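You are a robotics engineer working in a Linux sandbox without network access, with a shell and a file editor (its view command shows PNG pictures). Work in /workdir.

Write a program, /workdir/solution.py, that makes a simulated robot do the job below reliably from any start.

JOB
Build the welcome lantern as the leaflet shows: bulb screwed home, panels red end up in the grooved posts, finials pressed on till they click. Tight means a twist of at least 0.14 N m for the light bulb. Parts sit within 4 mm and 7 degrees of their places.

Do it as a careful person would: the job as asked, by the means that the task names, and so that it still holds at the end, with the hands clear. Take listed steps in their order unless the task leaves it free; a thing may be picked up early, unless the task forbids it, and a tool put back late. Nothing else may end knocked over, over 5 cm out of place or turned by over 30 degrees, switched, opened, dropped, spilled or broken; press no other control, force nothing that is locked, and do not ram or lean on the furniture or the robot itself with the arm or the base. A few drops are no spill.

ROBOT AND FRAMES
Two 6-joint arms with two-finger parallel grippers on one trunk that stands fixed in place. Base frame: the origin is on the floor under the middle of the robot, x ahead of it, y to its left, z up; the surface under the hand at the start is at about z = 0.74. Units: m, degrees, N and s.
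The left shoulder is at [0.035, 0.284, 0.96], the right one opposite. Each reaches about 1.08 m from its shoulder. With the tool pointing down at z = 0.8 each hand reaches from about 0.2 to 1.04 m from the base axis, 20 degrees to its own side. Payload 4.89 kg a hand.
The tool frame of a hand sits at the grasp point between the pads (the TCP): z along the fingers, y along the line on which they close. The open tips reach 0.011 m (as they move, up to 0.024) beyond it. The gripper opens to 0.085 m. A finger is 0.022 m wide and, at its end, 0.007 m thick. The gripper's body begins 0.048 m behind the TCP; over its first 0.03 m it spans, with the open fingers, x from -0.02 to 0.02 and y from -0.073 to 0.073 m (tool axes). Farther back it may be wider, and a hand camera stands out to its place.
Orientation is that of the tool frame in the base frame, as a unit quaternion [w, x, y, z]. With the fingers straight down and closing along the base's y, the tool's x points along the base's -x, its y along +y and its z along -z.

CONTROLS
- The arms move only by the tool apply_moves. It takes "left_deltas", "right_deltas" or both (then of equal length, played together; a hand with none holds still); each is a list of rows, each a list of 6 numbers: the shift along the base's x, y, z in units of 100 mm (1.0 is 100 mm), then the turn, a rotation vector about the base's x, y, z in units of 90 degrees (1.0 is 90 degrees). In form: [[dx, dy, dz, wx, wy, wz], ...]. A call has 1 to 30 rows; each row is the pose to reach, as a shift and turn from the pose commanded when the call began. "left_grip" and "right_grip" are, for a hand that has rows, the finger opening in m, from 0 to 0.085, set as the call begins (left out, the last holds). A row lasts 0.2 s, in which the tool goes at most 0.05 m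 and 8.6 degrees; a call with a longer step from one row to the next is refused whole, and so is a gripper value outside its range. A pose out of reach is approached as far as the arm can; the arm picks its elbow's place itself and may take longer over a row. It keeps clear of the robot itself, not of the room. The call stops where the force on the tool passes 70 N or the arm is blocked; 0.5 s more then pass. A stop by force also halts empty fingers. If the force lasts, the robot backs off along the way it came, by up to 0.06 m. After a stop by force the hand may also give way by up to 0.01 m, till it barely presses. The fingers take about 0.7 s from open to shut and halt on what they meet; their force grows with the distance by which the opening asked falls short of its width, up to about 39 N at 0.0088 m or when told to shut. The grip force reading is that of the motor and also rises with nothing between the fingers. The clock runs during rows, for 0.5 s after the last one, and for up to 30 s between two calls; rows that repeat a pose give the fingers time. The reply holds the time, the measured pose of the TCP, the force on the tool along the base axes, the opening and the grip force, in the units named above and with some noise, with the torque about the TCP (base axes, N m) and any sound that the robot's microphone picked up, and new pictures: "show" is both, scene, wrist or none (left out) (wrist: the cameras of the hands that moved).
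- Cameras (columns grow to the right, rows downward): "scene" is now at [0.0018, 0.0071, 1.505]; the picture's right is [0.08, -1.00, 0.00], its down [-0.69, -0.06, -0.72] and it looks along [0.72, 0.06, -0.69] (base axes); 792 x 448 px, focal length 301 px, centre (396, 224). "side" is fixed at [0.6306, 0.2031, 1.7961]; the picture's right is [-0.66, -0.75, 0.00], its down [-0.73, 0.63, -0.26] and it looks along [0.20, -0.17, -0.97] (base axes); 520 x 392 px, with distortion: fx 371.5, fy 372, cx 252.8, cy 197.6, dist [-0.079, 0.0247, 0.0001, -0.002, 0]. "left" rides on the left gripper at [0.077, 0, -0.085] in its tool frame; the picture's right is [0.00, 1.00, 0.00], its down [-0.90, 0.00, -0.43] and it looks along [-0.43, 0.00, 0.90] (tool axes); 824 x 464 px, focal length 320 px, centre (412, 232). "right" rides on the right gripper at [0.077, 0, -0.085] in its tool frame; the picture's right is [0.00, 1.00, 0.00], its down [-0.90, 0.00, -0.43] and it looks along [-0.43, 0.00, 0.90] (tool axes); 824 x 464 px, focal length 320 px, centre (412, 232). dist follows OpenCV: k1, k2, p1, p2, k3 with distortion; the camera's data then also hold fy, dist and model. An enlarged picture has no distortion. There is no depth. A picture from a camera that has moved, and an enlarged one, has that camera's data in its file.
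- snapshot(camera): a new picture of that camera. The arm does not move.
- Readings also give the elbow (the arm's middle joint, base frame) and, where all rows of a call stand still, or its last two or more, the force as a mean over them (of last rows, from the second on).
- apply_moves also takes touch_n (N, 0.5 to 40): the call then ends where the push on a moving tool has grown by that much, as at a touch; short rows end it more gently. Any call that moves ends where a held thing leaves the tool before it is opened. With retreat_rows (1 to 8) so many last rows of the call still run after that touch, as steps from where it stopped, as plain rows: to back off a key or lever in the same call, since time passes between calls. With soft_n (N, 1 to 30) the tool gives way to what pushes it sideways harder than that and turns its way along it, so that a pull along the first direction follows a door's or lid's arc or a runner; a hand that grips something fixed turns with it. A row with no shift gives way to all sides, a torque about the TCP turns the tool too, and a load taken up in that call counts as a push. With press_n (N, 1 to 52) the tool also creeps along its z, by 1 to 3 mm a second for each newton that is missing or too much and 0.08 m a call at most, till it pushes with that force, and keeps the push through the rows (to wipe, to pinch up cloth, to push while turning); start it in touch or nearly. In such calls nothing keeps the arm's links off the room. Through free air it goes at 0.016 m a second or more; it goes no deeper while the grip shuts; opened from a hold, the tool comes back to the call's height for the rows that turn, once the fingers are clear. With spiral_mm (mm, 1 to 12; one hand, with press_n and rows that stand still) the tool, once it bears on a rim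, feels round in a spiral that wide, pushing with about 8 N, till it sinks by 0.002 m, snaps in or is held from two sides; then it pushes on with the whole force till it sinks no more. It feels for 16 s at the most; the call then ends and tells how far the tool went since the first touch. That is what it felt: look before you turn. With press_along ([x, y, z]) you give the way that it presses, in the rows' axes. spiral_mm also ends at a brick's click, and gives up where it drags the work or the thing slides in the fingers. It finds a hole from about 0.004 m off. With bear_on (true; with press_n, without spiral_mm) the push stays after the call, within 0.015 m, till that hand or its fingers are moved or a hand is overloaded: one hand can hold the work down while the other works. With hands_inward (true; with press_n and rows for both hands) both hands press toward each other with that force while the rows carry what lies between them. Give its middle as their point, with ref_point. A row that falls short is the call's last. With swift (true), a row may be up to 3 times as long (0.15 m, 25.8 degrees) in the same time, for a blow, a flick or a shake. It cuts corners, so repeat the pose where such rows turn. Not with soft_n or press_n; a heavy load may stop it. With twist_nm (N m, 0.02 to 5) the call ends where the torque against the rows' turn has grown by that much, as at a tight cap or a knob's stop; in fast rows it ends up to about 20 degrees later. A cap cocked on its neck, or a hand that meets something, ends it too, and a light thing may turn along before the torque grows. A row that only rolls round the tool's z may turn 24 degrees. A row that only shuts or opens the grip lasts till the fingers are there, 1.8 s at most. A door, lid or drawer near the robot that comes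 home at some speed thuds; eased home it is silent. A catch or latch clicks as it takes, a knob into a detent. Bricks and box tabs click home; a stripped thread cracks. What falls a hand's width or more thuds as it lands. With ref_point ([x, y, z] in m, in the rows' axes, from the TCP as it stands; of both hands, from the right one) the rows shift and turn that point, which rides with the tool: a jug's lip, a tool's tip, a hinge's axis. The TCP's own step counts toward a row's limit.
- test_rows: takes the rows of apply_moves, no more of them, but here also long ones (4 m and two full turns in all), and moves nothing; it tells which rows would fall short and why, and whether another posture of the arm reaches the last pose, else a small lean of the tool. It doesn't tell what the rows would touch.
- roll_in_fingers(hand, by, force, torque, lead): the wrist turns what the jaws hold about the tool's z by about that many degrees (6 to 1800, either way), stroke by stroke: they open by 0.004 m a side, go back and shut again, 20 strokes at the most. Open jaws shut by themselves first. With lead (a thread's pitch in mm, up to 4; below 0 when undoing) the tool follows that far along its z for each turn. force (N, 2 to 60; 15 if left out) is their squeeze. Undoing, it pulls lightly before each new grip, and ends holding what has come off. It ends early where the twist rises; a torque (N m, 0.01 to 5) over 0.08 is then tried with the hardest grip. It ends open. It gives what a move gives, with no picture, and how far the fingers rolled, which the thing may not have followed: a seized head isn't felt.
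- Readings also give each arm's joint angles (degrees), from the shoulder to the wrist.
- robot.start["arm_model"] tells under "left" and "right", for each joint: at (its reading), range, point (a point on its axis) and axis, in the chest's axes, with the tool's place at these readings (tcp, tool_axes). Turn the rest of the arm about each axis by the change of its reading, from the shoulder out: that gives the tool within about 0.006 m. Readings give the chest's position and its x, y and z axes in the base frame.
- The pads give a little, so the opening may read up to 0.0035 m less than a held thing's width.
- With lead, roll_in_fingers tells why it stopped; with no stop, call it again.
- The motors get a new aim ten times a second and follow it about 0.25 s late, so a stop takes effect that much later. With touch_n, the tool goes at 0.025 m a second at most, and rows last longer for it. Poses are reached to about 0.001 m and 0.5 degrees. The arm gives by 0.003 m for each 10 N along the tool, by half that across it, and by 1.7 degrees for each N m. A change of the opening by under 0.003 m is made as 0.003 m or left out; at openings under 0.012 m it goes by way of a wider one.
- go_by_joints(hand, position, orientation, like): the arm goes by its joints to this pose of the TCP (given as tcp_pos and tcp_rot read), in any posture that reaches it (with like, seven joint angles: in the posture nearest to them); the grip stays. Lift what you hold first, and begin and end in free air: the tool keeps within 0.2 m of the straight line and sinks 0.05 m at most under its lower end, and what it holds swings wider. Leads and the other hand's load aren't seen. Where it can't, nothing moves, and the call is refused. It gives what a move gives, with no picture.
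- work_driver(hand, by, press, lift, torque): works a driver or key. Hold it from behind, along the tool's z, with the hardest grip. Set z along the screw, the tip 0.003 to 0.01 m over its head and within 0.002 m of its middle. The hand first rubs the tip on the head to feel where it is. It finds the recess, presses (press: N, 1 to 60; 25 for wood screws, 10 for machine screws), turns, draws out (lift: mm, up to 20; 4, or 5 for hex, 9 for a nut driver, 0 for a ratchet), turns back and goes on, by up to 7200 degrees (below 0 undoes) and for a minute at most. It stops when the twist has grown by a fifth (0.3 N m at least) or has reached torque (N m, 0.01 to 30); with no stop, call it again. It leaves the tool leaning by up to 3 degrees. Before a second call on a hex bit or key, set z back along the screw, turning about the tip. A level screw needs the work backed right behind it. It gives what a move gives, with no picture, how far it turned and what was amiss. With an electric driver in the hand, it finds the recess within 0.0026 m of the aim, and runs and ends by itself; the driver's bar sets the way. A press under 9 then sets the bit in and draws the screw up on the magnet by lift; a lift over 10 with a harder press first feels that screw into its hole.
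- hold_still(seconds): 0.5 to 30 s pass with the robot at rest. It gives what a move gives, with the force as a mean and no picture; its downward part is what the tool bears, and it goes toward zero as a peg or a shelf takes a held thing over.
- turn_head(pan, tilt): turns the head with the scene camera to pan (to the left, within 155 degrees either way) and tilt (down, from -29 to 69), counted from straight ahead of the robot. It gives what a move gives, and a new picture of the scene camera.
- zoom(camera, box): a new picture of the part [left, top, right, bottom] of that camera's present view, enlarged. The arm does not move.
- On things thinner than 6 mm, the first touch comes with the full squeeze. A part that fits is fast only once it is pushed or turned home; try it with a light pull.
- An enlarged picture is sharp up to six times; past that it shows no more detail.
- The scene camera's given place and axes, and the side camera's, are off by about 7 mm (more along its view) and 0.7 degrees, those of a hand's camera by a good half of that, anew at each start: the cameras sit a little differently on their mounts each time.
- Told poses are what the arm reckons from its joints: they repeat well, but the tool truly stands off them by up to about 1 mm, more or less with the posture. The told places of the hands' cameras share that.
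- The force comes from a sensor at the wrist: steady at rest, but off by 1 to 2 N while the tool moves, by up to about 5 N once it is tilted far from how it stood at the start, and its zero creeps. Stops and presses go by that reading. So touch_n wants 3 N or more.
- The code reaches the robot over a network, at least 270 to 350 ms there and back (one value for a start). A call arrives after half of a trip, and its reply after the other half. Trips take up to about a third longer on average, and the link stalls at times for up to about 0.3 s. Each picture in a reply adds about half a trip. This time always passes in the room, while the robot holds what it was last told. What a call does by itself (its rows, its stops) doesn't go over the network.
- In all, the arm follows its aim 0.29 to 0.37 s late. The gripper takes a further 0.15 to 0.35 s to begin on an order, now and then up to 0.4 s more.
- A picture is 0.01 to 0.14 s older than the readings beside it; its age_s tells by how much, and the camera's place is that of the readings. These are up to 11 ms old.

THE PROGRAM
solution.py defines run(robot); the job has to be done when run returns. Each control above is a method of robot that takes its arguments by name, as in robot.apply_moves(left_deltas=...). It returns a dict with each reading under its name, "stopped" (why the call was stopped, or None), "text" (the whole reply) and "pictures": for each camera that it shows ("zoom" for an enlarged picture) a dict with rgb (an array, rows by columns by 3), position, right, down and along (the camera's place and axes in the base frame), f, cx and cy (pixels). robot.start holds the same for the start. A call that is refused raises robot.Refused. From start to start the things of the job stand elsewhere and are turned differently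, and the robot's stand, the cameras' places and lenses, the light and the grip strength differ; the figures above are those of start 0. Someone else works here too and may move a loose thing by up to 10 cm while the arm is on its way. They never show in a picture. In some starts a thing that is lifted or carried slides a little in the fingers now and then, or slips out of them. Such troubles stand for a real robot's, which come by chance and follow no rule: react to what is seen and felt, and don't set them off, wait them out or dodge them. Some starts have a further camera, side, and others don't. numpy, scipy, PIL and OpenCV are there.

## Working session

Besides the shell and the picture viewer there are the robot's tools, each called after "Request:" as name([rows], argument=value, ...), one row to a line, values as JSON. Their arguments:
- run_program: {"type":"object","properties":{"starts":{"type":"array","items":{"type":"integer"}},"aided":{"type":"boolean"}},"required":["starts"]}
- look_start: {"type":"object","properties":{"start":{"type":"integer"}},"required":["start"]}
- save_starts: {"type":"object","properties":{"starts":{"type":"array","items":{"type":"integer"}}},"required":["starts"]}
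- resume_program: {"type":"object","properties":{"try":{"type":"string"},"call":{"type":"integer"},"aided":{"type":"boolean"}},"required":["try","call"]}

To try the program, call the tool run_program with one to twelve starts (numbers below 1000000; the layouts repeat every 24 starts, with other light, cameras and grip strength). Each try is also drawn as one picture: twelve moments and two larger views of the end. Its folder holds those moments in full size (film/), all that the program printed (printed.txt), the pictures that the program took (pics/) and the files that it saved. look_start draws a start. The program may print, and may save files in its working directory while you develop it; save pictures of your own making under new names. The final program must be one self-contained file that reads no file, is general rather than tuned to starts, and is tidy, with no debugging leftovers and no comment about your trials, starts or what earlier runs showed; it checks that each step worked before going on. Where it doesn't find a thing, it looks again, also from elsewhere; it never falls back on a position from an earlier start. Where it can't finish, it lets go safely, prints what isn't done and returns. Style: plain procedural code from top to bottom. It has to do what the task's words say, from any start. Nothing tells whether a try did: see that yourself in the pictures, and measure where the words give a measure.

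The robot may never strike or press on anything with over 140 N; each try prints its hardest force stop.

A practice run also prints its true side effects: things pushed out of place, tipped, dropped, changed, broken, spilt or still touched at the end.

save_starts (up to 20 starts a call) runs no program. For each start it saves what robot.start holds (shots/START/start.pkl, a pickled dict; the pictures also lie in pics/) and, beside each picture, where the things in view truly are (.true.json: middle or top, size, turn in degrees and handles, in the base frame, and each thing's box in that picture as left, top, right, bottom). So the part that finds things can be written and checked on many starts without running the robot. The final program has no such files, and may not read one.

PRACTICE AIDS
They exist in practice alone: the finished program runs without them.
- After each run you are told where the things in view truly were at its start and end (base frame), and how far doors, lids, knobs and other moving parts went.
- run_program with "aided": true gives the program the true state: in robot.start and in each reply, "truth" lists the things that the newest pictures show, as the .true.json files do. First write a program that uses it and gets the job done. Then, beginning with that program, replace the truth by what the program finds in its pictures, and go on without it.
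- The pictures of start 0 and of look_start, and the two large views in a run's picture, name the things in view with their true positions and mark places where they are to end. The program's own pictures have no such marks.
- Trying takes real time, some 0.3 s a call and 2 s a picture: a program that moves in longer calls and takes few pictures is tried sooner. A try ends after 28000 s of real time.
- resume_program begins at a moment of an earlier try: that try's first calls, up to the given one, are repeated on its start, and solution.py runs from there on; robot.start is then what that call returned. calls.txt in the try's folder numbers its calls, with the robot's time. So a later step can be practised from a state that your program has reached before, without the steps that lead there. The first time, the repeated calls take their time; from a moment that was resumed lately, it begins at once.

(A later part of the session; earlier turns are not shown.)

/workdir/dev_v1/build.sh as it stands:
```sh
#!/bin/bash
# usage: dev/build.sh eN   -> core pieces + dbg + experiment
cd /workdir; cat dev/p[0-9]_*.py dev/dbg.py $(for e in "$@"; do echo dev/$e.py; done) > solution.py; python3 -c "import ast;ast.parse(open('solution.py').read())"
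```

View /tmp/m.png

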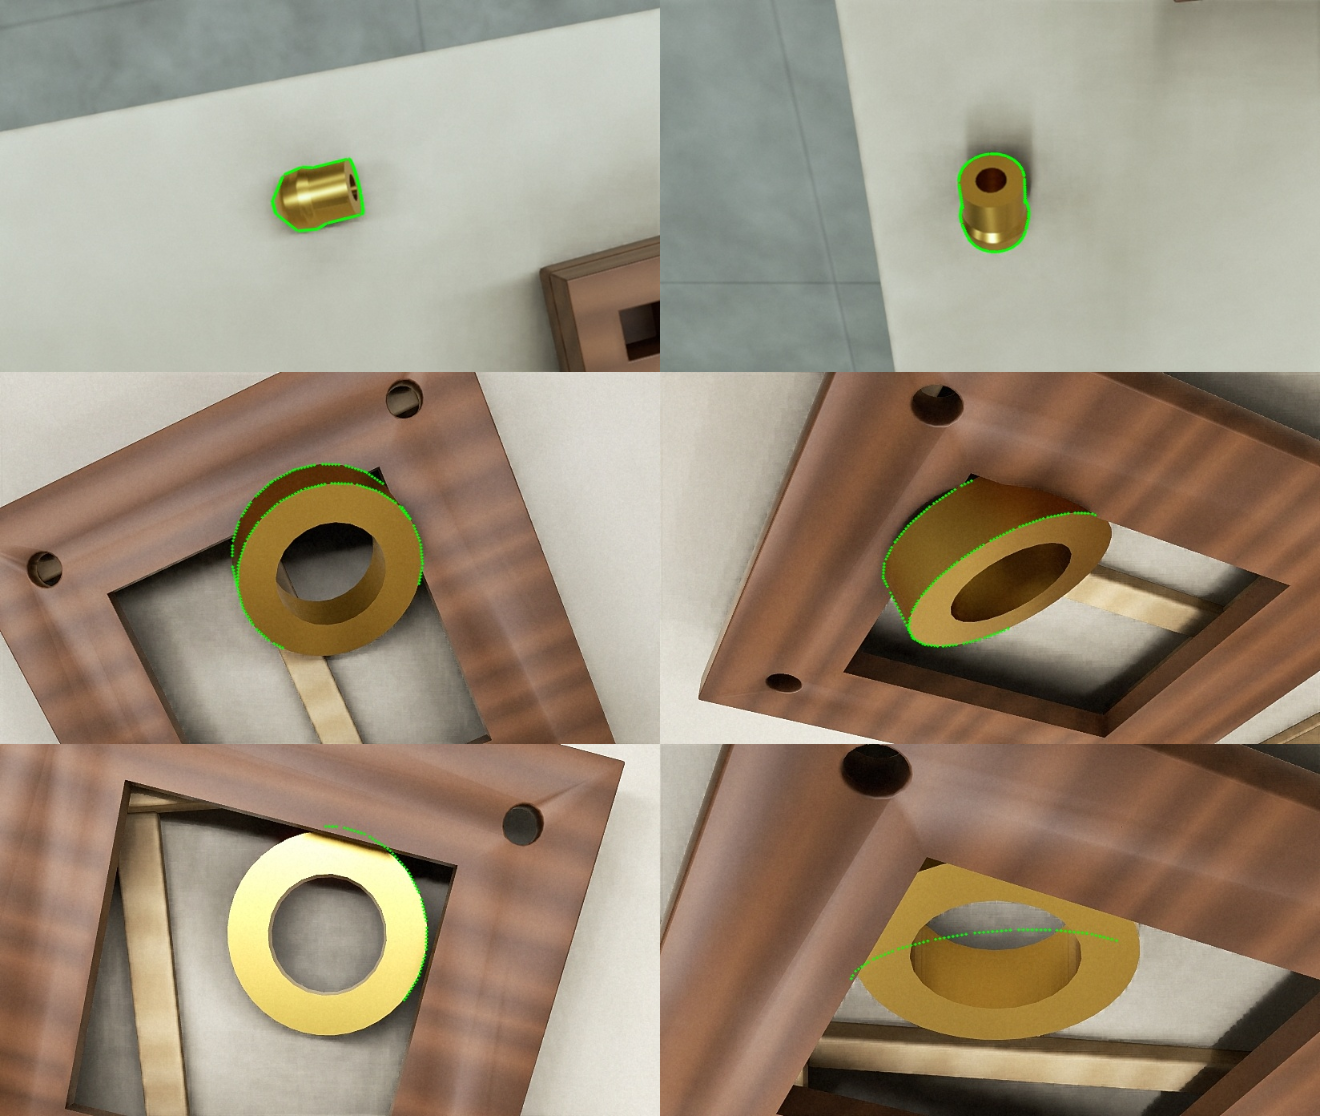

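```bash
cd /workdir && for s in 144 145 148 150 153 154 155; do echo "#### $s"; grep -n -B7 -A3 "^TROUBLE" runs/033_start$s/log.txt | grep -v "cand \|still there\|STATE\|== search\|found\|seat p" | cut -c1-200; done
```

```text
#### 144
56-===== base 147.0
57-  7 t 166 examine base right (0.752 -0.000 0.770) yaw -118 lean 0>0 share 0.95 
58-  8 t 171 examine base right (0.752 -0.001 0.770) yaw -118 lean 0>0 share 0.79 
59-  9 t 175 examine base right (0.752 -0.000 0.770) yaw -118 lean 0>0 share 0.23 
60:TROUBLE base the base is not where it was seen
#### 145
206-   lowered frame left 0.0008 [ 1.  -0.8 -0.8] side [-0.3  0.   0.8]
207-116 t1149 seated frame left (0.709 0.001 0.909) yaw -12 lean 0>-45 share 0.81 
208-117 t1149 seated frame right (0.709 -0.000 0.908) yaw -12 lean 1>0 share 0.81 
209-===== finial 1 1149.0
210-118 t1159 examine finial 1 right (0.761 -0.230 0.748) yaw 105 lean 84>105 share 0.87 
211-119 t1164 examine finial 1 right (0.760 -0.229 0.748) yaw 105 lean 84>105 share 0.85 
212-120 t1171 examine finial 1 right (0.760 -0.230 0.748) yaw 105 lean 84>105 share 0.00 
213:TROUBLE finial 1 the finial is not where it was seen
#### 148
233-134 t1222 examine finial 2 right (0.771 -0.325 0.747) yaw -139 lean 81>-176 share 0.87 
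234-135 t1227 examine finial 2 right (0.771 -0.325 0.748) yaw -127 lean 82>-176 share 0.82 
235-   grip finial 2 right (0.746 -0.327 0.768) yaw 4 lean 45>-176 [0.0003 0.2129]
236-   closed on finial 2 0.0184 36.9 [1.9 0.5 1. ] off [ 0.0001 -0.0004  0.0004]
237-    pin [-0.2  0.2  0. ] 0.91
238-139 t1251 held finial 2 left (0.649 -0.015 0.931) yaw 160 lean 4>-165 share 0.76 
239-    in-hand [ 0.2  1.1 -2.2] [-2.  -2.8 -1.9] base [-1.1 -0.3] cam [0.5 0.9 0.2] share 0.76
240:TROUBLE finial 2 the finial cannot be brought to its place
241-   set down finial 2 (0.771 -0.325 0.748) yaw -127 lean 82>-176 left 0.0007
--
252-147 t1338 examine finial 2 right (0.773 -0.325 0.747) yaw 137 lean 81>-177 share 0.87 
253-148 t1343 examine finial 2 right (0.773 -0.325 0.747) yaw 137 lean 81>-177 share 0.80 
254-   grip finial 2 right (0.748 -0.326 0.768) yaw 3 lean 45>-177 [0.0005 0.0915]
255-   closed on finial 2 0.0184 36.9 [ 2.2 -0.2  1.2] off [-0.     -0.0003  0.0007]
256-    pin [-0.3 -0.1  0. ] 0.89
257-152 t1369 held finial 2 left (0.646 -0.016 0.931) yaw 146 lean 3>50 share 0.78 
258-    in-hand [ 0.6 -0.2 -2.2] [2.4 1.1 1.1] base [ 0.9 -0.5] cam [0.1 0.5 0.6] share 0.80
259:TROUBLE finial 2 the finial cannot be brought to its place
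260-   set down finial 2 (0.773 -0.325 0.747) yaw 137 lean 81>-177 left 0.0014
#### 150
69- 15 t 250 examine finial 2 left (0.706 0.065 0.748) yaw -112 lean 84>-112 share 0.92 
70-   grip finial 2 left (0.701 0.051 0.769) yaw 68 lean 8>68 [0.0012 0.3538]
71-   closed on finial 2 0.0187 42.7 [0.9 0.4 0.9] off [ 0.0001 -0.0008 -0.0002]
72-   set down finial 2 (0.792 0.349 0.748) yaw 174 lean 84>174 left -0.0001
73- 16 t 288 examine base right (0.893 -0.013 0.770) yaw 58 lean 0>0 share 0.90 
74- 17 t 294 examine base right (0.893 -0.013 0.770) yaw 58 lean 0>0 share 0.86 
75- 18 t 298 examine base right (0.893 -0.013 0.770) yaw 58 lean 0>0 share 0.12 
76:TROUBLE base the base is not where it was seen
--
111- 39 t 491 examine bulb left (0.968 0.268 0.760) yaw 152 lean 100>-28 share 0.72 
112- 40 t 497 examine bulb left (0.967 0.268 0.760) yaw 152 lean 100>-28 share 0.76 
113- 41 t 502 examine bulb left (0.967 0.267 0.760) yaw -169 lean 100>-28 share 0.70 
114- 42 t 509 examine bulb left (0.968 0.268 0.760) yaw -169 lean 100>-28 share 0.62 
115-   grip bulb left (0.966 0.269 0.771) yaw 152 lean 8>152 [0.0006 0.0503]
116-   touched [ 0.0007 -0.0004 -0.0446] [ 0.1 -0.4  1.8]
117-   closed on bulb 0.0612 0.0 [ 0.1 -0.4  1.8] off [ 0.0007 -0.0004 -0.0446]
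118:TROUBLE bulb the fingers did not close on the bulb
#### 153
56-  7 t 165 examine finial 3 left (0.688 -0.134 0.748) yaw 19 lean 84>19 share 0.78 
57-  8 t 170 examine finial 3 left (0.688 -0.134 0.748) yaw 85 lean 83>19 share 0.86 
58-  9 t 177 examine finial 3 left (0.687 -0.134 0.748) yaw 85 lean 83>19 share 0.91 
59-   grip finial 3 left (0.701 -0.129 0.769) yaw -161 lean 7>-161 [0.0004 0.0432]
60-   closed on finial 3 0.0189 37.4 [ 0.6 -0.1 -0.6] off [ 0.0003 -0.0002 -0.0007]
61-   set down finial 3 (0.732 0.339 0.748) yaw -118 lean 84>173 left -0.0003
62- 10 t 217 examine base right (0.831 -0.060 0.770) yaw 72 lean 0>0 share 0.13 
63:TROUBLE base the base is not where it was seen
--
190- 97 t1004 examine panel 3 right (0.864 -0.366 0.873) yaw 1 lean 3>-89 share 0.84 
191- 98 t1011 examine panel 3 right (0.864 -0.366 0.873) yaw 1 lean 3>-89 share 0.86 
192- 99 t1015 examine panel 3 right (0.864 -0.366 0.873) yaw 1 lean 3>-89 share 0.88 
193-   grip panel 3 right (0.864 -0.366 0.874) yaw 1 lean 3>-89 [0.0002 0.041 ]
194-   closed on panel 3 0.0044 33.0 [-0.3 -0.1  0.8] off [-0.     -0.0001  0.0002]
195-      > apply_moves 1033.5 stopped in row 5 (right hand): the held thing left the tool; the commanded pose is now the measured one []
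196-SLIP panel 3 at (0.864 -0.366 1.015) yaw 1 lean 3>-87 after 4.7 s
197:TROUBLE panel 3 the panel slipped out of the fingers
#### 154
68- 13 t 236 base again right (0.710 -0.029 0.770) yaw 127 lean 0>0 share 0.95 
69-===== ring 236.0
70- 14 t 240 examine ring right (0.787 -0.195 0.740) yaw -155 lean 0>0 share 0.80 
71- 15 t 245 examine ring right (0.787 -0.194 0.740) yaw -149 lean 0>0 share 0.92 
72- 16 t 250 examine ring right (0.787 -0.195 0.741) yaw -144 lean 0>-130 share 0.95 
73-   grip ring right (0.787 -0.195 0.764) yaw 0 lean 0>180 [0.0006 0.    ]
74-   closed on ring 0.0 24.3 [0.  0.1 0. ] off [-0.0007 -0.0002 -0.0001]
75:TROUBLE ring the fingers did not close on the ring
#### 155
236-140 t1322 examine finial 2 right (0.712 -0.296 0.747) yaw 155 lean 81>-173 share 0.88 
237-141 t1328 examine finial 2 right (0.712 -0.296 0.748) yaw 150 lean 81>-173 share 0.85 
238-   grip finial 2 right (0.687 -0.299 0.768) yaw 7 lean 45>-173 [0.     0.0368]
239-   closed on finial 2 0.0185 39.2 [ 0.3 -0.5 -3.3] off [-0.0006  0.0005 -0.0002]
240-    pin [-0.4  0.7 -0. ] 0.86
241-145 t1353 held finial 2 left (0.688 -0.073 0.931) yaw 147 lean 5>-147 share 0.82 
242-    in-hand [ 0.1  1.3 -1.5] [-3.5 -2.8 -1.5] base [1.5 1.9] cam [ 0.3  1.4 -0. ] share 0.74
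243:TROUBLE finial 2 the finial cannot be brought to its place
244-   set down finial 2 (0.712 -0.296 0.748) yaw 150 lean 81>-173 left 0.0
```

```bash
cd /workdir && cat dev/off.py dev/build.sh; ls dev; sed -n 1,80p dev/dbg.py 2>/dev/null
```

```text
import sys, json, glob, os; sys.path.insert(0,'/workdir')
from tools import montage
for _f in sorted(glob.glob('/workdir/dev/p[0-9]_*.py'))+['/workdir/dev/dbg.py']:
    exec(compile(open(_f).read(), _f, 'exec'))
def settool(hand, T, width=.085):
    q = Rotation.from_matrix(T[:3,:3]).as_quat(); now[hand+'_tcp_pos']=T[:3,3]; now[hand+'_tcp_rot']=[q[3],*q[:3]]; now[hand+'_width']=width
now['table']=shift(0.45,0,TABLE)
for _h in SIDE: settool(_h, parked(_h))
def fake(hand, p, width=0.085):
    axes = np.array([p["right"], p["down"], p["along"]], float).T
    C = shift(*p['position']); C[:3,:3]=Rotation.from_matrix(axes).as_matrix()
    T = C @ inv(HAND_CAMERA); q = Rotation.from_matrix(T[:3,:3]).as_quat()
    now[hand+'_tcp_pos']=T[:3,3]; now[hand+'_tcp_rot']=[q[3],*q[:3]]; now[hand+'_width']=width
    return view_of(hand, p)
def loadpng(hand, f, width=0.085):
    p=json.load(open(f[:-4]+'.json')); p['rgb']=cv2.imread(f)[...,::-1].copy(); return fake(hand,p,width)
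def loadpkl(hand, f, width=0.085):
    p=pickle.load(open(f,'rb'))
    if p['rgb'].ndim<3: p['rgb']=cv2.imdecode(p['rgb'],1)
    v=fake(hand,p,p.get('opening',width)); v['truth']=p.get('truth'); return v
def loadview(f):
    v=pickle.load(open(f,'rb')); rgb=cv2.imdecode(v['jpg'],1).astype(np.float32)
    v['rgb']=rgb; v['tone']=np.sqrt(cv2.GaussianBlur(rgb,(0,0),0.8)); return v

def log(*a): print(*a)
def survey_data(s, run='017'):
    vs=[loadview(f) for f in sorted(glob.glob(f'/workdir/runs/{run}_start{s}/v*survey.pkl'))][:6]
    seen=[]
    for t in sum((v['truth'] for v in vs), []):
        if not any(q['name']==t['name'] and np.linalg.norm(np.subtract(q['centre'],t['centre']))<.01 for q in seen): seen.append(t)
    return vs, seen
def plan_picture(extra=(), out='/tmp/plan.png'):
    im=np.full((520,1000,3),255,np.uint8); px=lambda P:(np.c_[500-P[:,1]*800,520-(P[:,0]-.5)*800]).astype(np.int32)
    cv2.polylines(im,[px(apply(now['table'],[(0,-1,0),(0,1,0)]))],False,(0,0,0),1)
    for n,T in list(things.items())+list(extra):
        for m,h in BULK[kind_of(n)]:
            P=apply(T,lattice(*[(a-b,a+b) for a,b in zip(m,h)])); cv2.polylines(im,[cv2.convexHull(px(P))],True,(200,0,0) if n in things and T is things[n] else (0,0,255),1)
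    cv2.imwrite(out,im); return im
#!/bin/bash
# usage: dev/build.sh [eN ...]  -> pieces + dbg + experiments;  dev/build.sh final -> pieces without the lines marked #D
cd /workdir
if [ "$1" = final ]; then cat dev/p[0-9]_*.py | grep -v '#D$' > solution.py
else cat dev/p[0-9]_*.py dev/dbg.py $(for e in "$@"; do echo dev/$e.py; done) > solution.py; fi
python3 -c "import ast;ast.parse(open('solution.py').read())"
build.sh
dbg.py
e1.py
e10.py
e11.py
e12.py
e13.py
e14.py
e15.py
e16.py
e17.py
e18.py
e2.py
e3.py
e4.py
e5.py
e6.py
e7.py
e8.py
e9.py
ecommon.py
ed.py
fit0.py
k0l.npy
k0r.npy
layouts.pkl
lib0.py
lost.py
m1.py
m2.py
m3.py
m4.py
m5.py
mklay.py
mo.py
off.py
p1_core.py
p2_vision.py
p3_looking.py
p4_finding.py
p5_handling.py
p6_fallen.py
p7_job.py
par.sh
sim.py
t1.py
t10.py
t11.py
t12.py
t13.py
t14.py
t15.py
t16.py
t17.py
t18.py
t19.py
t2.py
t20.py
t21.py
t22.py
t23.py
t24.py
t25.py
t3.py
t4.py
t5.py
t6.py
t7.py
t8.py
t9.py


# ---- development only
import pickle, time
def log(*a):
    with open('log.txt', 'a') as f: print(*a, file=f)
def rep(h, tag=''):
    log(tag, 't', now['t'], 'pos', now[h + '_tcp_pos'], 'F', now[h + '_force'], 'T', now[h + '_torque'], 'w', now[h + '_width'], 'gf', now[h + '_grip_force'], [l for l in now['text'].split('\n') if not l.startswith(('left_', 'right_', 't:', 'chest', 'head', 'left joints', 'right joints'))])
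def truth(name):
    return [(t['centre'], t['yaw'], t['tilt']) for t in now.get('truth', []) if name in t['name']]
def begin(robot):
    now['robot'] = robot; now.update(robot.start)
def keep(name, reply):
    for k, p in reply['pictures'].items():
        q = dict(p); q['rgb'] = cv2.imencode('.png', p['rgb'])[1]
        pickle.dump(dict(q, truth=reply.get('truth')), open(f'{name}_{k}.pkl', 'wb'))
def overlay(view, items):
    im = np.clip(view['rgb'][..., ::-1], 0, 255).astype(np.uint8).copy()
    for name, T in items:
        pts, _ = outline(view, name, T)
        for u in project(view, apply(T, pts)):
            cv2.circle(im, tuple(int(a) for a in np.round((u - 0.5) * 16)), 18, (0, 255, 0), -1, cv2.LINE_AA, 4)
    return im
def fmt(T):
    return '(%.3f %.3f %.3f) yaw %.0f lean %.0f>%.0f' % (*T[:3, 3], heading(T[:3, 0]), lean(T), heading(T[:3, 2]))
def keepview(view, tag):
    now['nv'] = now.get('nv', 0) + 1
    v = {k: x for k, x in view.items() if k not in ('tone', 'rgb') and isinstance(k, str)}
    v['jpg'] = cv2.imencode('.png', view['rgb'].astype(np.uint8))[1]; v['truth'] = now.get('truth'); v['held'] = dict(held)
    pickle.dump(v, open('v%03d_%s.pkl' % (now['nv'], tag.replace(' ', '')), 'wb'))
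def show(view, items, tag):
    keepview(view, tag)
    cv2.imwrite('o%03d_%s.jpg' % (now['nv'], tag.replace(' ', '')), overlay(view, items))
def scene(P, k=6):
    c = now['scam']; d = np.array(P) - c['position']; z = d @ c['along']
    u, v = 396 + c['f'] * (d @ c['right']) / z, 224 + c['f'] * (d @ c['down']) / z
    call('zoom', camera='scene', box=[float(a) for a in (u - 396 / k, v - 224 / k, u + 396 / k, v + 224 / k)])
K0 = {'left': [0, -.0013, .003, -.0033, -.0019, -.0039], 'right': [-.0002, -.00302, -.00622, .00132, .00065, .00348]}
def cal0():
    for h, k in K0.items(): mount_error[h] = nudge(np.r_[k[:3], -np.degrees(k[3:])])
def nearest_truth(name, T, views=None):
    c = [t for t in (sum((v.get('truth') or [] for v in views), []) if views else now.get('truth') or []) if t['name'].endswith(kind_of(name))]
    if not c: return ''
    m = apply(T, {'post': (0, 0, -.064), 'bulb': (0, 0, -.0145), 'base': (0, 0, -.002)}.get(kind_of(name), BULK[kind_of(name)][0][0]))
    t = min(c, key=lambda t: np.linalg.norm(np.array(t['centre']) - m))
    return 'err %s yaw %s tilt %s' % (((m - t['centre']) * 1000).round().astype(int), int(t['yaw']), t['tilt'])
def note(tag, hand, view, items, share):
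    view = dict(view, around=dict(view['around'], **dict(items)))
    show(view, items, tag)
    log('%3d t%4.0f' % (now['nv'], now['t']), tag, hand, fmt(items[0][1]) if items else '', 'share %.2f' % share, nearest_truth(*items[0]) if items else '')
RESUME = None
def save_state(tag):
    pickle.dump(dict(things=things, mounted=mounted, held=held, mount_error=mount_error, done=done, t=now['t'],
                     now={k: now[k] for k in ('table', 'table top', 'turn', 'taken from', 'held width', 't grip', 'base was') if k in now}), open(f'state_{tag}.pkl', 'wb'))
def load_state(robot, path):
    begin(robot); s = pickle.load(open(path, 'rb'))
    for k in ('things', 'mounted', 'held', 'mount_error'): globals()[k].update(s[k])
    now.update(s['now']); done.update(s['done']); place_base(things['base'])
_call, _come_clear = call, come_clear
def call(control, **a):
    reply = _call(control, **a); now['ncall'] = now.get('ncall', 0) + 1; return reply
def come_clear():
    _come_clear(); call('hold_still', seconds=0.5); save_state(now['ncall']); log('STATE', now['ncall'], now['t'])
def true_pose(kind):
    return [(np.round(t['centre'], 4).tolist(), t['yaw'], t['tilt']) for t in now.get('truth', []) if t['name'].endswith(kind)]
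```

```bash
cd /workdir && cat dev/p4_finding.py
```

```text
# ---------------------------------------------------------------- finding things by their colours

def lattice(xs, ys, zs):
    return np.array(list(itertools.product(xs, ys, zs)), float)


def border(a, b, z, n=6):
    corners = oblong(a, b, z)
    return np.vstack([np.linspace(p, q, n, endpoint=False) for p, q in zip(corners, np.roll(corners, -1, 0))])


def ball(radius, z=0.0):
    return np.vstack([circle(radius * np.cos(a), z + radius * np.sin(a), n=n) for a, n in ((-0.8, 5), (0, 8), (0.8, 5))])


# What marks each kind: colours that are (weight above zero) or are not to be seen at points of its own frame, in mm.
MARKS = {
    "leaflet": [("paper", 1, lattice([0], np.linspace(-200, 200, 11), [10, 60, 120])),
                ("paper", -0.5, lattice([0], np.linspace(-200, 200, 11), [-10])),
                ("paper", -0.5, lattice([0], [-222, 222], [10, 60, 120]))],
    "base": [("wood", 0.5, border(68, 68, -2)), ("wood", 0.5, border(32, 32, -2, 3)), ("wood", -0.5, border(88, 88, -8))],
    "frame": [("wood", 0.5, border(69, 69, -2)), ("wood", 0.5, border(48, 48, -2)),
              ("wood", -0.3, border(85, 85, -4)), ("wood", -0.3, border(28, 28, -4, 3))],
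    "post rack": [("pine", 0.7, border(28, 118, 20, 8)), ("wood", 0.4, lattice([0], np.arange(-100, 101, 10), [70, 130])),
                  ("pine", -0.5, border(46, 136, 12, 8))],
    "panel rack": [("silk", 0.6, lattice([-35, 0, 35], [-75, -25, 25, 75], [115, 50])), ("pine", 0.6, border(54, 94, 22, 8)),
                   ("pine", -0.5, border(71, 111, 10, 8))],
    "post": [("wood", 0.8, lattice([-6, 6], [-6, 6], np.linspace(-124, -6, 8))),
             ("pine", 0.3, np.vstack([lattice([-4, 4], [-4, 4], [-139]), lattice([0], [0], [7, 12])])),
             ("wood", -0.3, lattice([-18, 18], [-18, 18], np.linspace(-120, -10, 5)))],
    "panel": [("red", 0.5, lattice([-38, -15, 15, 38], [0], [-12, -32, -44])),
              ("blue", 0.5, lattice([-38, -15, 15, 38], [0], [-56, -80, -102]))],
    "ring": [("brass", 1, np.vstack([circle(21, z, n=12) for z in (3, 11)])),
             ("brass", -0.4, circle(37, 7)), ("brass", -0.2, circle(4, 9, n=4))],
    "bulb": [("white", 1, np.vstack([ball(13), circle(5, -22, n=4)])), ("white", -0.7, ball(34))],
    "finial": [("brass", 1, np.vstack([circle(4, z, n=4) for z in (4, 12, 19)])), ("brass", -0.7, ball(25, 12))],
}
# The colours that each kind shows somewhere.
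OWN_COLOURS = {"base": "wood", "frame": "wood", "post": "wood pine", "panel": "wood red blue silk", "ring": "brass pine",
               "finial": "brass pine", "bulb": "white", "post rack": "wood pine", "panel rack": "wood pine",
               "spacer": "wood pine", "leaflet": "wood pine brass white red blue silk"}
PLAN = np.stack(np.meshgrid(np.arange(0.46, 1.25, 0.004), np.arange(-0.8, 0.8, 0.004), [TABLE], indexing="ij"), -1)[:, :, 0]
# Places of the left tool from which its camera sees the table: x, y, z, yaw, tilt, roll. The right ones mirror them.
LOOKOUTS = [(0.7, 0.42, 1.15, 0, 0, 0), (0.92, 0.26, 1.09, -10, 22, 140), (0.72, 0.1, 1.15, 0, 0, 0)]
LARGE_THINGS = ["base", "frame", "panel rack", "post rack"]
NAMES = ["leaflet", *LARGE_THINGS, "ring"] + [
    f"{kind} {k}" for kind in ("panel", "post", "finial") for k in (1, 2, 3, 4)] + ["bulb"]
chance = np.random.default_rng(1)


def robot_mask(view):
    mask = np.ones(view["rgb"].shape[:2], np.float32)
    depths = apply(inv(view["pose"]), view["robot"][:, :3])
    for pixel, depth, radius in zip(project(view, view["robot"][:, :3]), depths, view["robot"][:, 3]):
        if depth[2] > radius + 0.02:
            size = view["f"] * (radius + 0.003) * np.linalg.norm(depth) / depth[2] ** 2
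            cv2.circle(mask, tuple(int(v) for v in pixel), int(size), 0, -1)
    return mask


def sort_colours(view):
    """Adds maps of the parts' colours to a view. They are judged against the colour of the table."""
    view["free"] = robot_mask(view)
    view["claimed"] = {}
    logs = np.log(view["tone"] ** 2 + 8)
    pixels = project(view, PLAN[38:135:2, 60:340:2])
    bare = sample(logs, pixels)[sample(view["free"], pixels, cv2.BORDER_CONSTANT) > 0.99]
    r, g, b = (logs - np.median(bare[bare[:, 1] >= np.percentile(bare[:, 1], 35)], 0)).transpose(2, 0, 1)
    redness, yellowness = r - g, g - b
    red, blue = rise(redness, 0.5, 0.8), rise(-yellowness, 0.15, 0.35)
    plain = rise(g, -0.35, -0.2) * rise(yellowness, -0.05, -0.02) * rise(-yellowness, -0.1, -0.06) * view["free"]
    sums = cv2.blur(cv2.blur(np.dstack([g * plain, yellowness * plain, plain]), (51, 51)), (51, 51))
    smooth = cv2.GaussianBlur(yellowness, (0, 0), 1.5)
    brighter, whiter = g - sums[..., 0] / (sums[..., 2] + 0.01), sums[..., 1] / (sums[..., 2] + 0.01) - smooth
    view["colours"] = {
        "table": rise(g, -0.4, -0.25) * rise(-abs(redness), -0.06, -0.04) * rise(-abs(yellowness), -0.06, -0.04),
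        "wood": rise(redness, 0.08, 0.14) * rise(-g, 0.2, 0.35) * rise(1.6 * redness - yellowness, -0.05, 0.03) * (1 - red),
        "pine": rise(yellowness, 0.07, 0.13) * rise(g, -0.7, -0.45) * rise(yellowness - redness, -0.02, 0.04),
        "brass": rise(yellowness - 1.4 * np.maximum(redness, 0), 0.04, 0.16),
        "paper": rise(-smooth, 0.012, 0.04) * rise(g, -0.2, -0.05),
        "white": rise(whiter, 0.01, 0.03) * rise(brighter, -0.12, 0.02),
        "red": red, "blue": blue, "silk": np.maximum(np.maximum(red, blue), rise(-g, 1.3, 1.8)),
    }
    view["colours"] = {colour: image * view["free"] for colour, image in view["colours"].items()}
    return view


def cover(view, faces):
    """A mask of where these faces lie in the view."""
    mask = np.zeros(view["free"].shape, np.uint8)
    for face in np.clip(project(view, faces), -5000, 5000).round().astype(np.int32):
        cv2.fillConvexPoly(mask, face, 1)
    return mask


def claim(view, mask, colours):
    """Notes that a part of the view shows something known, which accounts for these colours."""
    view["free"] = view["free"] * (1 - mask)
    view["claimed"].update({colour: mask | view["claimed"].get(colour, 0) for colour in colours.split()})


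def blank_out(views, name, T):
    kind = kind_of(name)
    for view in views:
        mask = cover(view, apply(T, (BARE_BASE if kind == "base" else SHAPES[kind])["faces"]))
        claim(view, cv2.dilate(mask, np.ones((5, 5), np.uint8)), OWN_COLOURS[kind])


def blank_out_room(view):
    """Sets aside what the view shows beyond the table's edges."""
    spots = onto_level(view, np.indices(view["free"].shape)[::-1].transpose(1, 2, 0), TABLE)
    on_table = sample(now["table top"], (spots - PLAN[0, 0])[..., 1::-1] / 0.004 + 0.5, cv2.BORDER_CONSTANT) > 0.5
    claim(view, (~on_table).astype(np.uint8), "wood pine brass white")


def votes(views, colour):
    """For each view, where it shows the colour unaccounted for, and where it has a say at all."""
    ballots = []
    for view in views:
        image = view["colours"][colour]
        before = rise(image, 0.75, 1) * (1 - view["free"]) * (1 - view["claimed"].get(colour, 0))
        ballots.append((view, np.dstack([image * view["free"] + before, view["free"] + before])))
    return ballots


def evidence(ballots, points):
    """How clearly the views show a colour at these points."""
    total = sum(sample(image, project(view, points), cv2.BORDER_CONSTANT) for view, image in ballots)
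    return (total[..., 0] + 0.15) / (total[..., 1] + 0.6)


def likeness(kind, views):
    """A function that tells, for poses, how well a thing of this kind there would explain the colours."""
    ballots = {colour: votes(views, colour) for colour, _, _ in MARKS[kind]}
    return lambda poses: sum(weight * evidence(ballots[colour], placed(poses, points / 1000)).mean(1)
                             for colour, weight, points in MARKS[kind])


def improve(kind, merit, poses, spread, rounds=14):
    """A random search that starts from the best of these poses; spread gives its first steps (shift, turn)."""
    centre = np.array(BULK[kind][0][0])
    for k in range(rounds):
        parents = poses[np.argsort(-merit(poses))[:max(3, 30 - 3 * k)]]
        poses = np.repeat(parents, 240 // len(parents), 0)
        steps = chance.normal(size=(len(poses), 6)) * spread * 0.82 ** k
        centres = placed(poses, centre[None])[:, 0] + steps[:, :3]
        poses[:, :3, :3] = Rotation.from_rotvec(steps[:, 3:], degrees=True).as_matrix() @ poses[:, :3, :3]
        poses[:, :3, 3] = centres - poses[:, :3, :3] @ centre
        poses = np.concatenate([parents, poses])
    merits = merit(poses)
    return poses[merits.argmax()], merits.max()


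def hot_spots(kind, colour, views, heights, count):
    """The points over the table, at one of these heights, where a colour of this kind is densest."""
    size = np.median(BULK[kind][0][1])
    ballots = votes(views, colour)
    density = [(evidence(ballots, PLAN + h * Z) - 0.25) * now["table top"] for h in heights]
    density = np.array([cv2.GaussianBlur(np.maximum(d, 0), (0, 0), size * 150) for d in density])
    spots = []
    for _ in range(count):
        level, row, column = np.unravel_index(density.argmax(), density.shape)
        spots.append(PLAN[row, column] + heights[level] * Z)
        density[:, np.linalg.norm(PLAN - PLAN[row, column], axis=2) < size + 0.03] = 0
    return spots


def seats(kind):
    """The poses in which the racks and the lantern may hold a part."""
    poses = [things["base"] @ T for _, T in free_places(kind)] if kind in PLACES and now.get("turn") == kind else []
    if kind == "post":
        poses += [things["post rack"] @ shift(0, y, 0.152) for y in (-0.1, -0.05, 0, 0.05, 0.1)]
    if kind == "panel":
        poses += [things["panel rack"] @ shift(0, y, 0.133) for y in (-0.075, -0.025, 0.025, 0.075)]
    return poses


def vacant(kind, T):
    return all(np.linalg.norm(middle(name, U) - middle(kind, T)) > 0.015
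               for name, U in things.items() if kind_of(name) == kind)


def unsteadiness(kind, poses):
    """How far poses are from ones in which a thing could rest: it sinks into others, or lacks support on one side."""
    def gaps(points):
        return np.minimum(distance_to_things(points, ["spacer"]), distance_to_table(points))

    core = np.vstack([points for _, weight, points in MARKS[kind] if weight > 0]) / 1000
    skin = placed(poses, extent(kind, UPRIGHT))
    outward = (skin - placed(poses, middle(kind, UPRIGHT)[None])) @ circle(1, 0, n=6).T
    lacking = (gaps(skin)[..., None] + np.maximum(-outward, 0)).min(1).max(1)
    return 0.6 * rise(-gaps(placed(poses, core[::len(core) // 12])), 0.001, 0.006).mean(1) + 0.2 * rise(lacking, 0.004, 0.04)


def stray_poses(kind, views, merit):
    """Poses that explain the colours well, at any height and slant, with their merits."""
    size = np.median(BULK[kind][0][1])
    for colour, marks in {colour: points / 1000 for colour, weight, points in MARKS[kind] if weight > 0}.items():
        spots = hot_spots(kind, colour, views, np.arange(0.01, 0.2, 0.012), 3)
        for spot, rest in itertools.product(spots, [RESTING[kind][0], UPRIGHT, None]):
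            poses = np.tile(UPRIGHT, (900, 1, 1))
            poses[:, :3, :3] = Rotation.random(900, chance).as_matrix() if rest is None else (
                Rotation.from_euler("z", chance.uniform(0, 2 * np.pi, (900, 1))).as_matrix() @ rest[:3, :3])
            poses = at(spot - placed(poses, marks)[np.arange(900), chance.integers(len(marks), size=900)], poses)
            tilt = 12 * (rest is None)
            T, value = improve(kind, merit, poses, np.array([size / 6 + 0.006] * 3 + [tilt, tilt, 12]), 16)
            yield T, value - (0.05 if rest is None else 0.025), True


def candidates(kind, views, anyhow):
    """Likely poses of a thing, best first, as (pose, merit, whether it rests otherwise than in a seat or on the table)."""
    colours = likeness(kind, views)

    def merit(poses):
        return colours(poses) - unsteadiness(kind, poses)

    level = np.array([np.median(BULK[kind][0][1]) / 4 + 0.003] * 2 + [0, 0, 0, 8])
    found = [(T, colours(T[None])[0] + 0.05, False) for T in seats(kind) if vacant(kind, T)]
    colour, _, marks = MARKS[kind][0]
    for rank, rest in enumerate(RESTING[kind][:1] if kind == "frame" and not anyhow else RESTING[kind]):
        for spot in hot_spots(kind, colour, views, [apply(rest, marks[0] / 1000)[2]], 5):
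            T, value = improve(kind, merit, np.array([shift(*spot[:2], TABLE) @ S @ rest for S in SPINS]), level)
            found.append((T, value - 0.03 * rank, False))
    if anyhow:
        found += stray_poses(kind, views, merit)
    return sorted(found, key=lambda f: -f[1])


def find(name, views, anyhow):
    """The likeliest pose of a thing, or None. For large things and lost ones the edges have a say beside the colours."""
    kind = kind_of(name)
    found = [f for f in candidates(kind, views, anyhow) if f[1] > (0.27 if anyhow else 0.35)]
    if not found or not anyhow and kind not in LARGE_THINGS:
        if found: log('  found', name, fmt(found[0][0]), 'merit %.2f' % found[0][1], nearest_truth(name, found[0][0], views)) #D
        return found[0][0] if found else None
    sights, tested, best = [dict(view, around=scenery()) for view in views], [], (-1, None)
    for T, merit, askew in found:
        if any(apart(T, U)[0] < 0.006 and lean(inv(T) @ U) < 7 for U in tested):
            continue
        tested.append(T)
        spread = (0.004, 0.004, 0.004 * askew, 4 * askew, 4 * askew, 4)
        T, share = best_fit(name, lookalikes(name, T, askew), sights, UPRIGHT, spread, (X, Y), 0.008, 10)
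        doubts = sum(np.linalg.norm(middle(name, T) - middle(other, U)) < 0.006 for other, U in doubted if kind_of(other) == kind)
        log('    cand', name, fmt(T), 'merit %.2f share %.2f' % (merit, share), doubts, nearest_truth(name, T, views)) #D
        best = max(best, (merit + share - 0.1 * doubts, T), key=lambda b: b[0])
        if len(tested) == (6 if anyhow else 1):
            break
    log('  found', name, fmt(best[1]), 'score %.2f' % best[0], nearest_truth(name, best[1], views)) #D
    return best[1]


def find_table(views):
    """Finds the table's top and the line of its front edge."""
    top = (evidence(votes(views, "table"), PLAN) > 0.4).astype(np.uint8)
    labels, stats = cv2.connectedComponentsWithStats(cv2.morphologyEx(top, cv2.MORPH_OPEN, np.ones((3, 3))))[1:3]
    top = labels == 1 + stats[1:, cv2.CC_STAT_AREA].argmax()
    front = PLAN[top.argmax(0), np.arange(top.shape[1])][75:325]
    x, slope = least_squares(lambda v: v[0] + v[1] * front[:, 1] - front[:, 0], [np.median(front[:, 0]), 0],
                             loss="cauchy", f_scale=0.004).x
    now["table"] = shift(x - 0.002, 0, TABLE) @ turn(Z, -np.degrees(np.arctan(slope)))
    hull = cv2.convexHull(np.argwhere(top)[:, ::-1].astype(np.int32))
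    now["table top"] = cv2.fillConvexPoly(np.zeros(top.shape, np.float32), hull, 1)


def enter(views, name, T):
    things[name] = T
    blank_out(views, name, T)


def sorted_views(views):
    """Copies of the views with their colours sorted, and with all that is known blanked out."""
    views = [sort_colours(dict(view, pose=view["told"] @ mount_error[view["hand"]])) for view in views]
    if "leaflet" not in things:
        find_table(views)
    else:
        for view in views:
            blank_out_room(view)
    for name, T in things.items():
        blank_out(views, name, T)
    return views


def locate(views, names, anyhow=()):
    """Finds in the views those of the named things that are not known. Those named in anyhow may lie in any way."""
    views = sorted_views(views)
    for name in names:
        if name in things:
            continue
        kind = kind_of(name)
        T = find(name, views, name in anyhow)
        if T is None and kind not in PLACES:
            raise Trouble(f"the {kind} is not to be seen")
        if T is None:
            continue
        if kind.endswith("rack") and not mounted:
            things[name], part = T, kind_of(name[:-4])
            poses = np.array(seats(part))
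            for k, index in enumerate(np.argsort(-likeness(part, views)(poses))[:4]):
                enter(views, f"{part} {k + 1}", poses[index])
                log('  seat', part, fmt(poses[index]), nearest_truth(part, poses[index], views)) #D
        enter(views, name, T)
        if kind == "frame" and "spacer" not in things:
            things["spacer"] = at((*T[:2, 3], TABLE), T)
        if kind == "leaflet":
            local = apply(inv(T), PLAN)
            now["table top"] *= (local[..., 0] < 0) | (abs(local[..., 1]) > 0.26)


def look_round(again):
    """Pictures of the whole table from both hands; when it is done again, from somewhat other places."""
    views = []
    for hand, side in SIDE.items():
        park(OTHER[hand])
        for x, y, z, yaw, tilt, roll in LOOKOUTS:
            spot = np.array([x, y * side, z]) + again * chance.uniform((-0.05, -0.06, -0.03), (0, 0.06, 0))
            travel(hand, at(spot, pointing(yaw * side, tilt) @ turn(Z, roll * side)), 0.085)
            views.append(take_picture(hand))
            keepview(views[-1], 'survey') #D
            views[-1]['truth'] = now.get('truth') #D
        park(hand)
    return views
```

```bash
cd /workdir && grep -n " 50[0-9]\.\| 51[0-9]\." runs/033_start150/calls.txt | cut -c1-260; sed -n 1,140p dev/p1_core.py
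```

```text
177:177 501.6 s apply_moves
178:178 501.9 s zoom
179:179 508.9 s apply_moves
180:180 509.2 s zoom
181:181 511.9 s apply_moves
182:182 513.3 s apply_moves
183:183 515.1 s apply_moves
184:184 516.5 s apply_moves
185:185 516.9 s zoom
"""Builds the welcome lantern: ring, bulb, posts, panels, top frame, finials.

Poses are 4 x 4 matrices in the base frame; lengths are in metres, angles in degrees.
"""
import collections
import contextlib
import functools
import itertools

import cv2
import numpy as np
from scipy.optimize import least_squares
from scipy.spatial.distance import cdist
from scipy.spatial.transform import Rotation

TABLE = 0.74
X, Y, Z = np.eye(3)
SIDE = {"left": 1, "right": -1}
OTHER = {"left": "right", "right": "left"}

# Arm: upper arm, forearm, sideways offset of the wrist, wrist link, wrist to TCP.
UPPER_ARM, FOREARM, WRIST_OFFSET, WRIST_LINK, TOOL = 0.425, 0.392, 0.134, 0.1, 0.242
ARM_SPAN = 0.808

# What is known at the moment: the robot, its newest readings, the things and what the hands hold.
now = {}
things = {}
mounted = {}
held = {}
# What went before: (name, pose) where a part was not found, tool poses at which a grip failed,
# postures that the robot would not take, and the steps tried and done.
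doubted = []
bad_grips = []
barred = []
tries = collections.Counter()
done = set()


class Trouble(Exception):
    """A step did not work out."""


class InTheWay(Trouble):
    """The robot held an arm back from the other one."""


# ---------------------------------------------------------------- poses

def unit(v):
    return v / (np.linalg.norm(v, axis=-1, keepdims=True) + 1e-12)


def shift(x=0.0, y=0.0, z=0.0):
    T = np.eye(4)
    T[:3, 3] = x, y, z
    return T


def turn(axis, degrees=1.0):
    T = np.eye(4)
    T[:3, :3] = Rotation.from_rotvec(np.asarray(axis, float) * degrees, degrees=True).as_matrix()
    return T


def at(point, T):
    """The orientation of T, put at this point."""
    T = T.copy()
    T[..., :3, 3] = point
    return T


def apply(T, points):
    return np.asarray(points, float) @ T[:3, :3].T + T[:3, 3]


def placed(poses, points):
    return points @ poses[:, :3, :3].transpose(0, 2, 1) + poses[:, None, :3, 3]


def difference(A, B):
    """Shift and rotation vector (degrees) that lead from pose A to pose B."""
    return B[:3, 3] - A[:3, 3], Rotation.from_matrix(B[:3, :3] @ A[:3, :3].T).as_rotvec(degrees=True)


def apart(A, B):
    return tuple(np.linalg.norm(v) for v in difference(A, B))


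def heading(v):
    return np.degrees(np.arctan2(v[1], v[0]))


def lean(T):
    """Angle between the z axis of T and the upright."""
    return np.degrees(np.arccos(np.clip(T[..., 2, 2], -1, 1)))


def wrap(angle, period=360):
    return (angle + period / 2) % period - period / 2


def rise(values, low, high):
    return np.clip((values - low) / (high - low), 0, 1)


DOWN = turn(Y, 180)
inv = np.linalg.inv


def pointing(yaw=0.0, tilt=0.0):
    """Fingers down, then leaning by tilt toward the heading yaw; with tilt > 0 the camera is on the low side."""
    return turn(Z, yaw) @ turn(Y, -tilt) @ DOWN


# ---------------------------------------------------------------- arm model

def shoulder(hand):
    return np.array([0.06, 0.42 * SIDE[hand], 0.96])


def posture(hand, T):
    """Arm postures for tool poses: pan, reach and height of the forearm's end, dip, swing and roll of the wrist."""
    T = np.reshape(T, (-1, 4, 4))
    if not len(T):
        return np.zeros((0, 6))
    wrist = T[:, :3, 3] - TOOL * T[:, :3, 2] - shoulder(hand)
    radius = np.maximum(np.hypot(wrist[:, 0], wrist[:, 1]), WRIST_OFFSET)
    pan = np.arctan2(wrist[:, 1], wrist[:, 0]) + SIDE[hand] * np.arcsin(WRIST_OFFSET / radius)
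    M = Rotation.from_euler("z", -pan[:, None]).as_matrix() @ T[:, :3, :3] @ DOWN[:3, :3]
    dip = np.arctan2(M[:, 0, 2], M[:, 2, 2])
    swing = np.arcsin(np.clip(-M[:, 1, 2], -1, 1))
    roll = np.arctan2(M[:, 1, 0], M[:, 1, 1])
    reach = np.sqrt(radius ** 2 - WRIST_OFFSET ** 2) - WRIST_LINK * np.cos(dip)
    return np.stack([pan, reach, wrist[:, 2] + WRIST_LINK * np.sin(dip), dip, swing, roll], 1)


def wrist_bend(Q):
    """The angle of the wrist's first joint, which ends at 273 degrees."""
    stretch = np.clip(np.hypot(Q[:, 1], Q[:, 2]), 0.1, ARM_SPAN)
    at_end = np.arccos((stretch ** 2 + FOREARM ** 2 - UPPER_ARM ** 2) / (2 * stretch * FOREARM))
```

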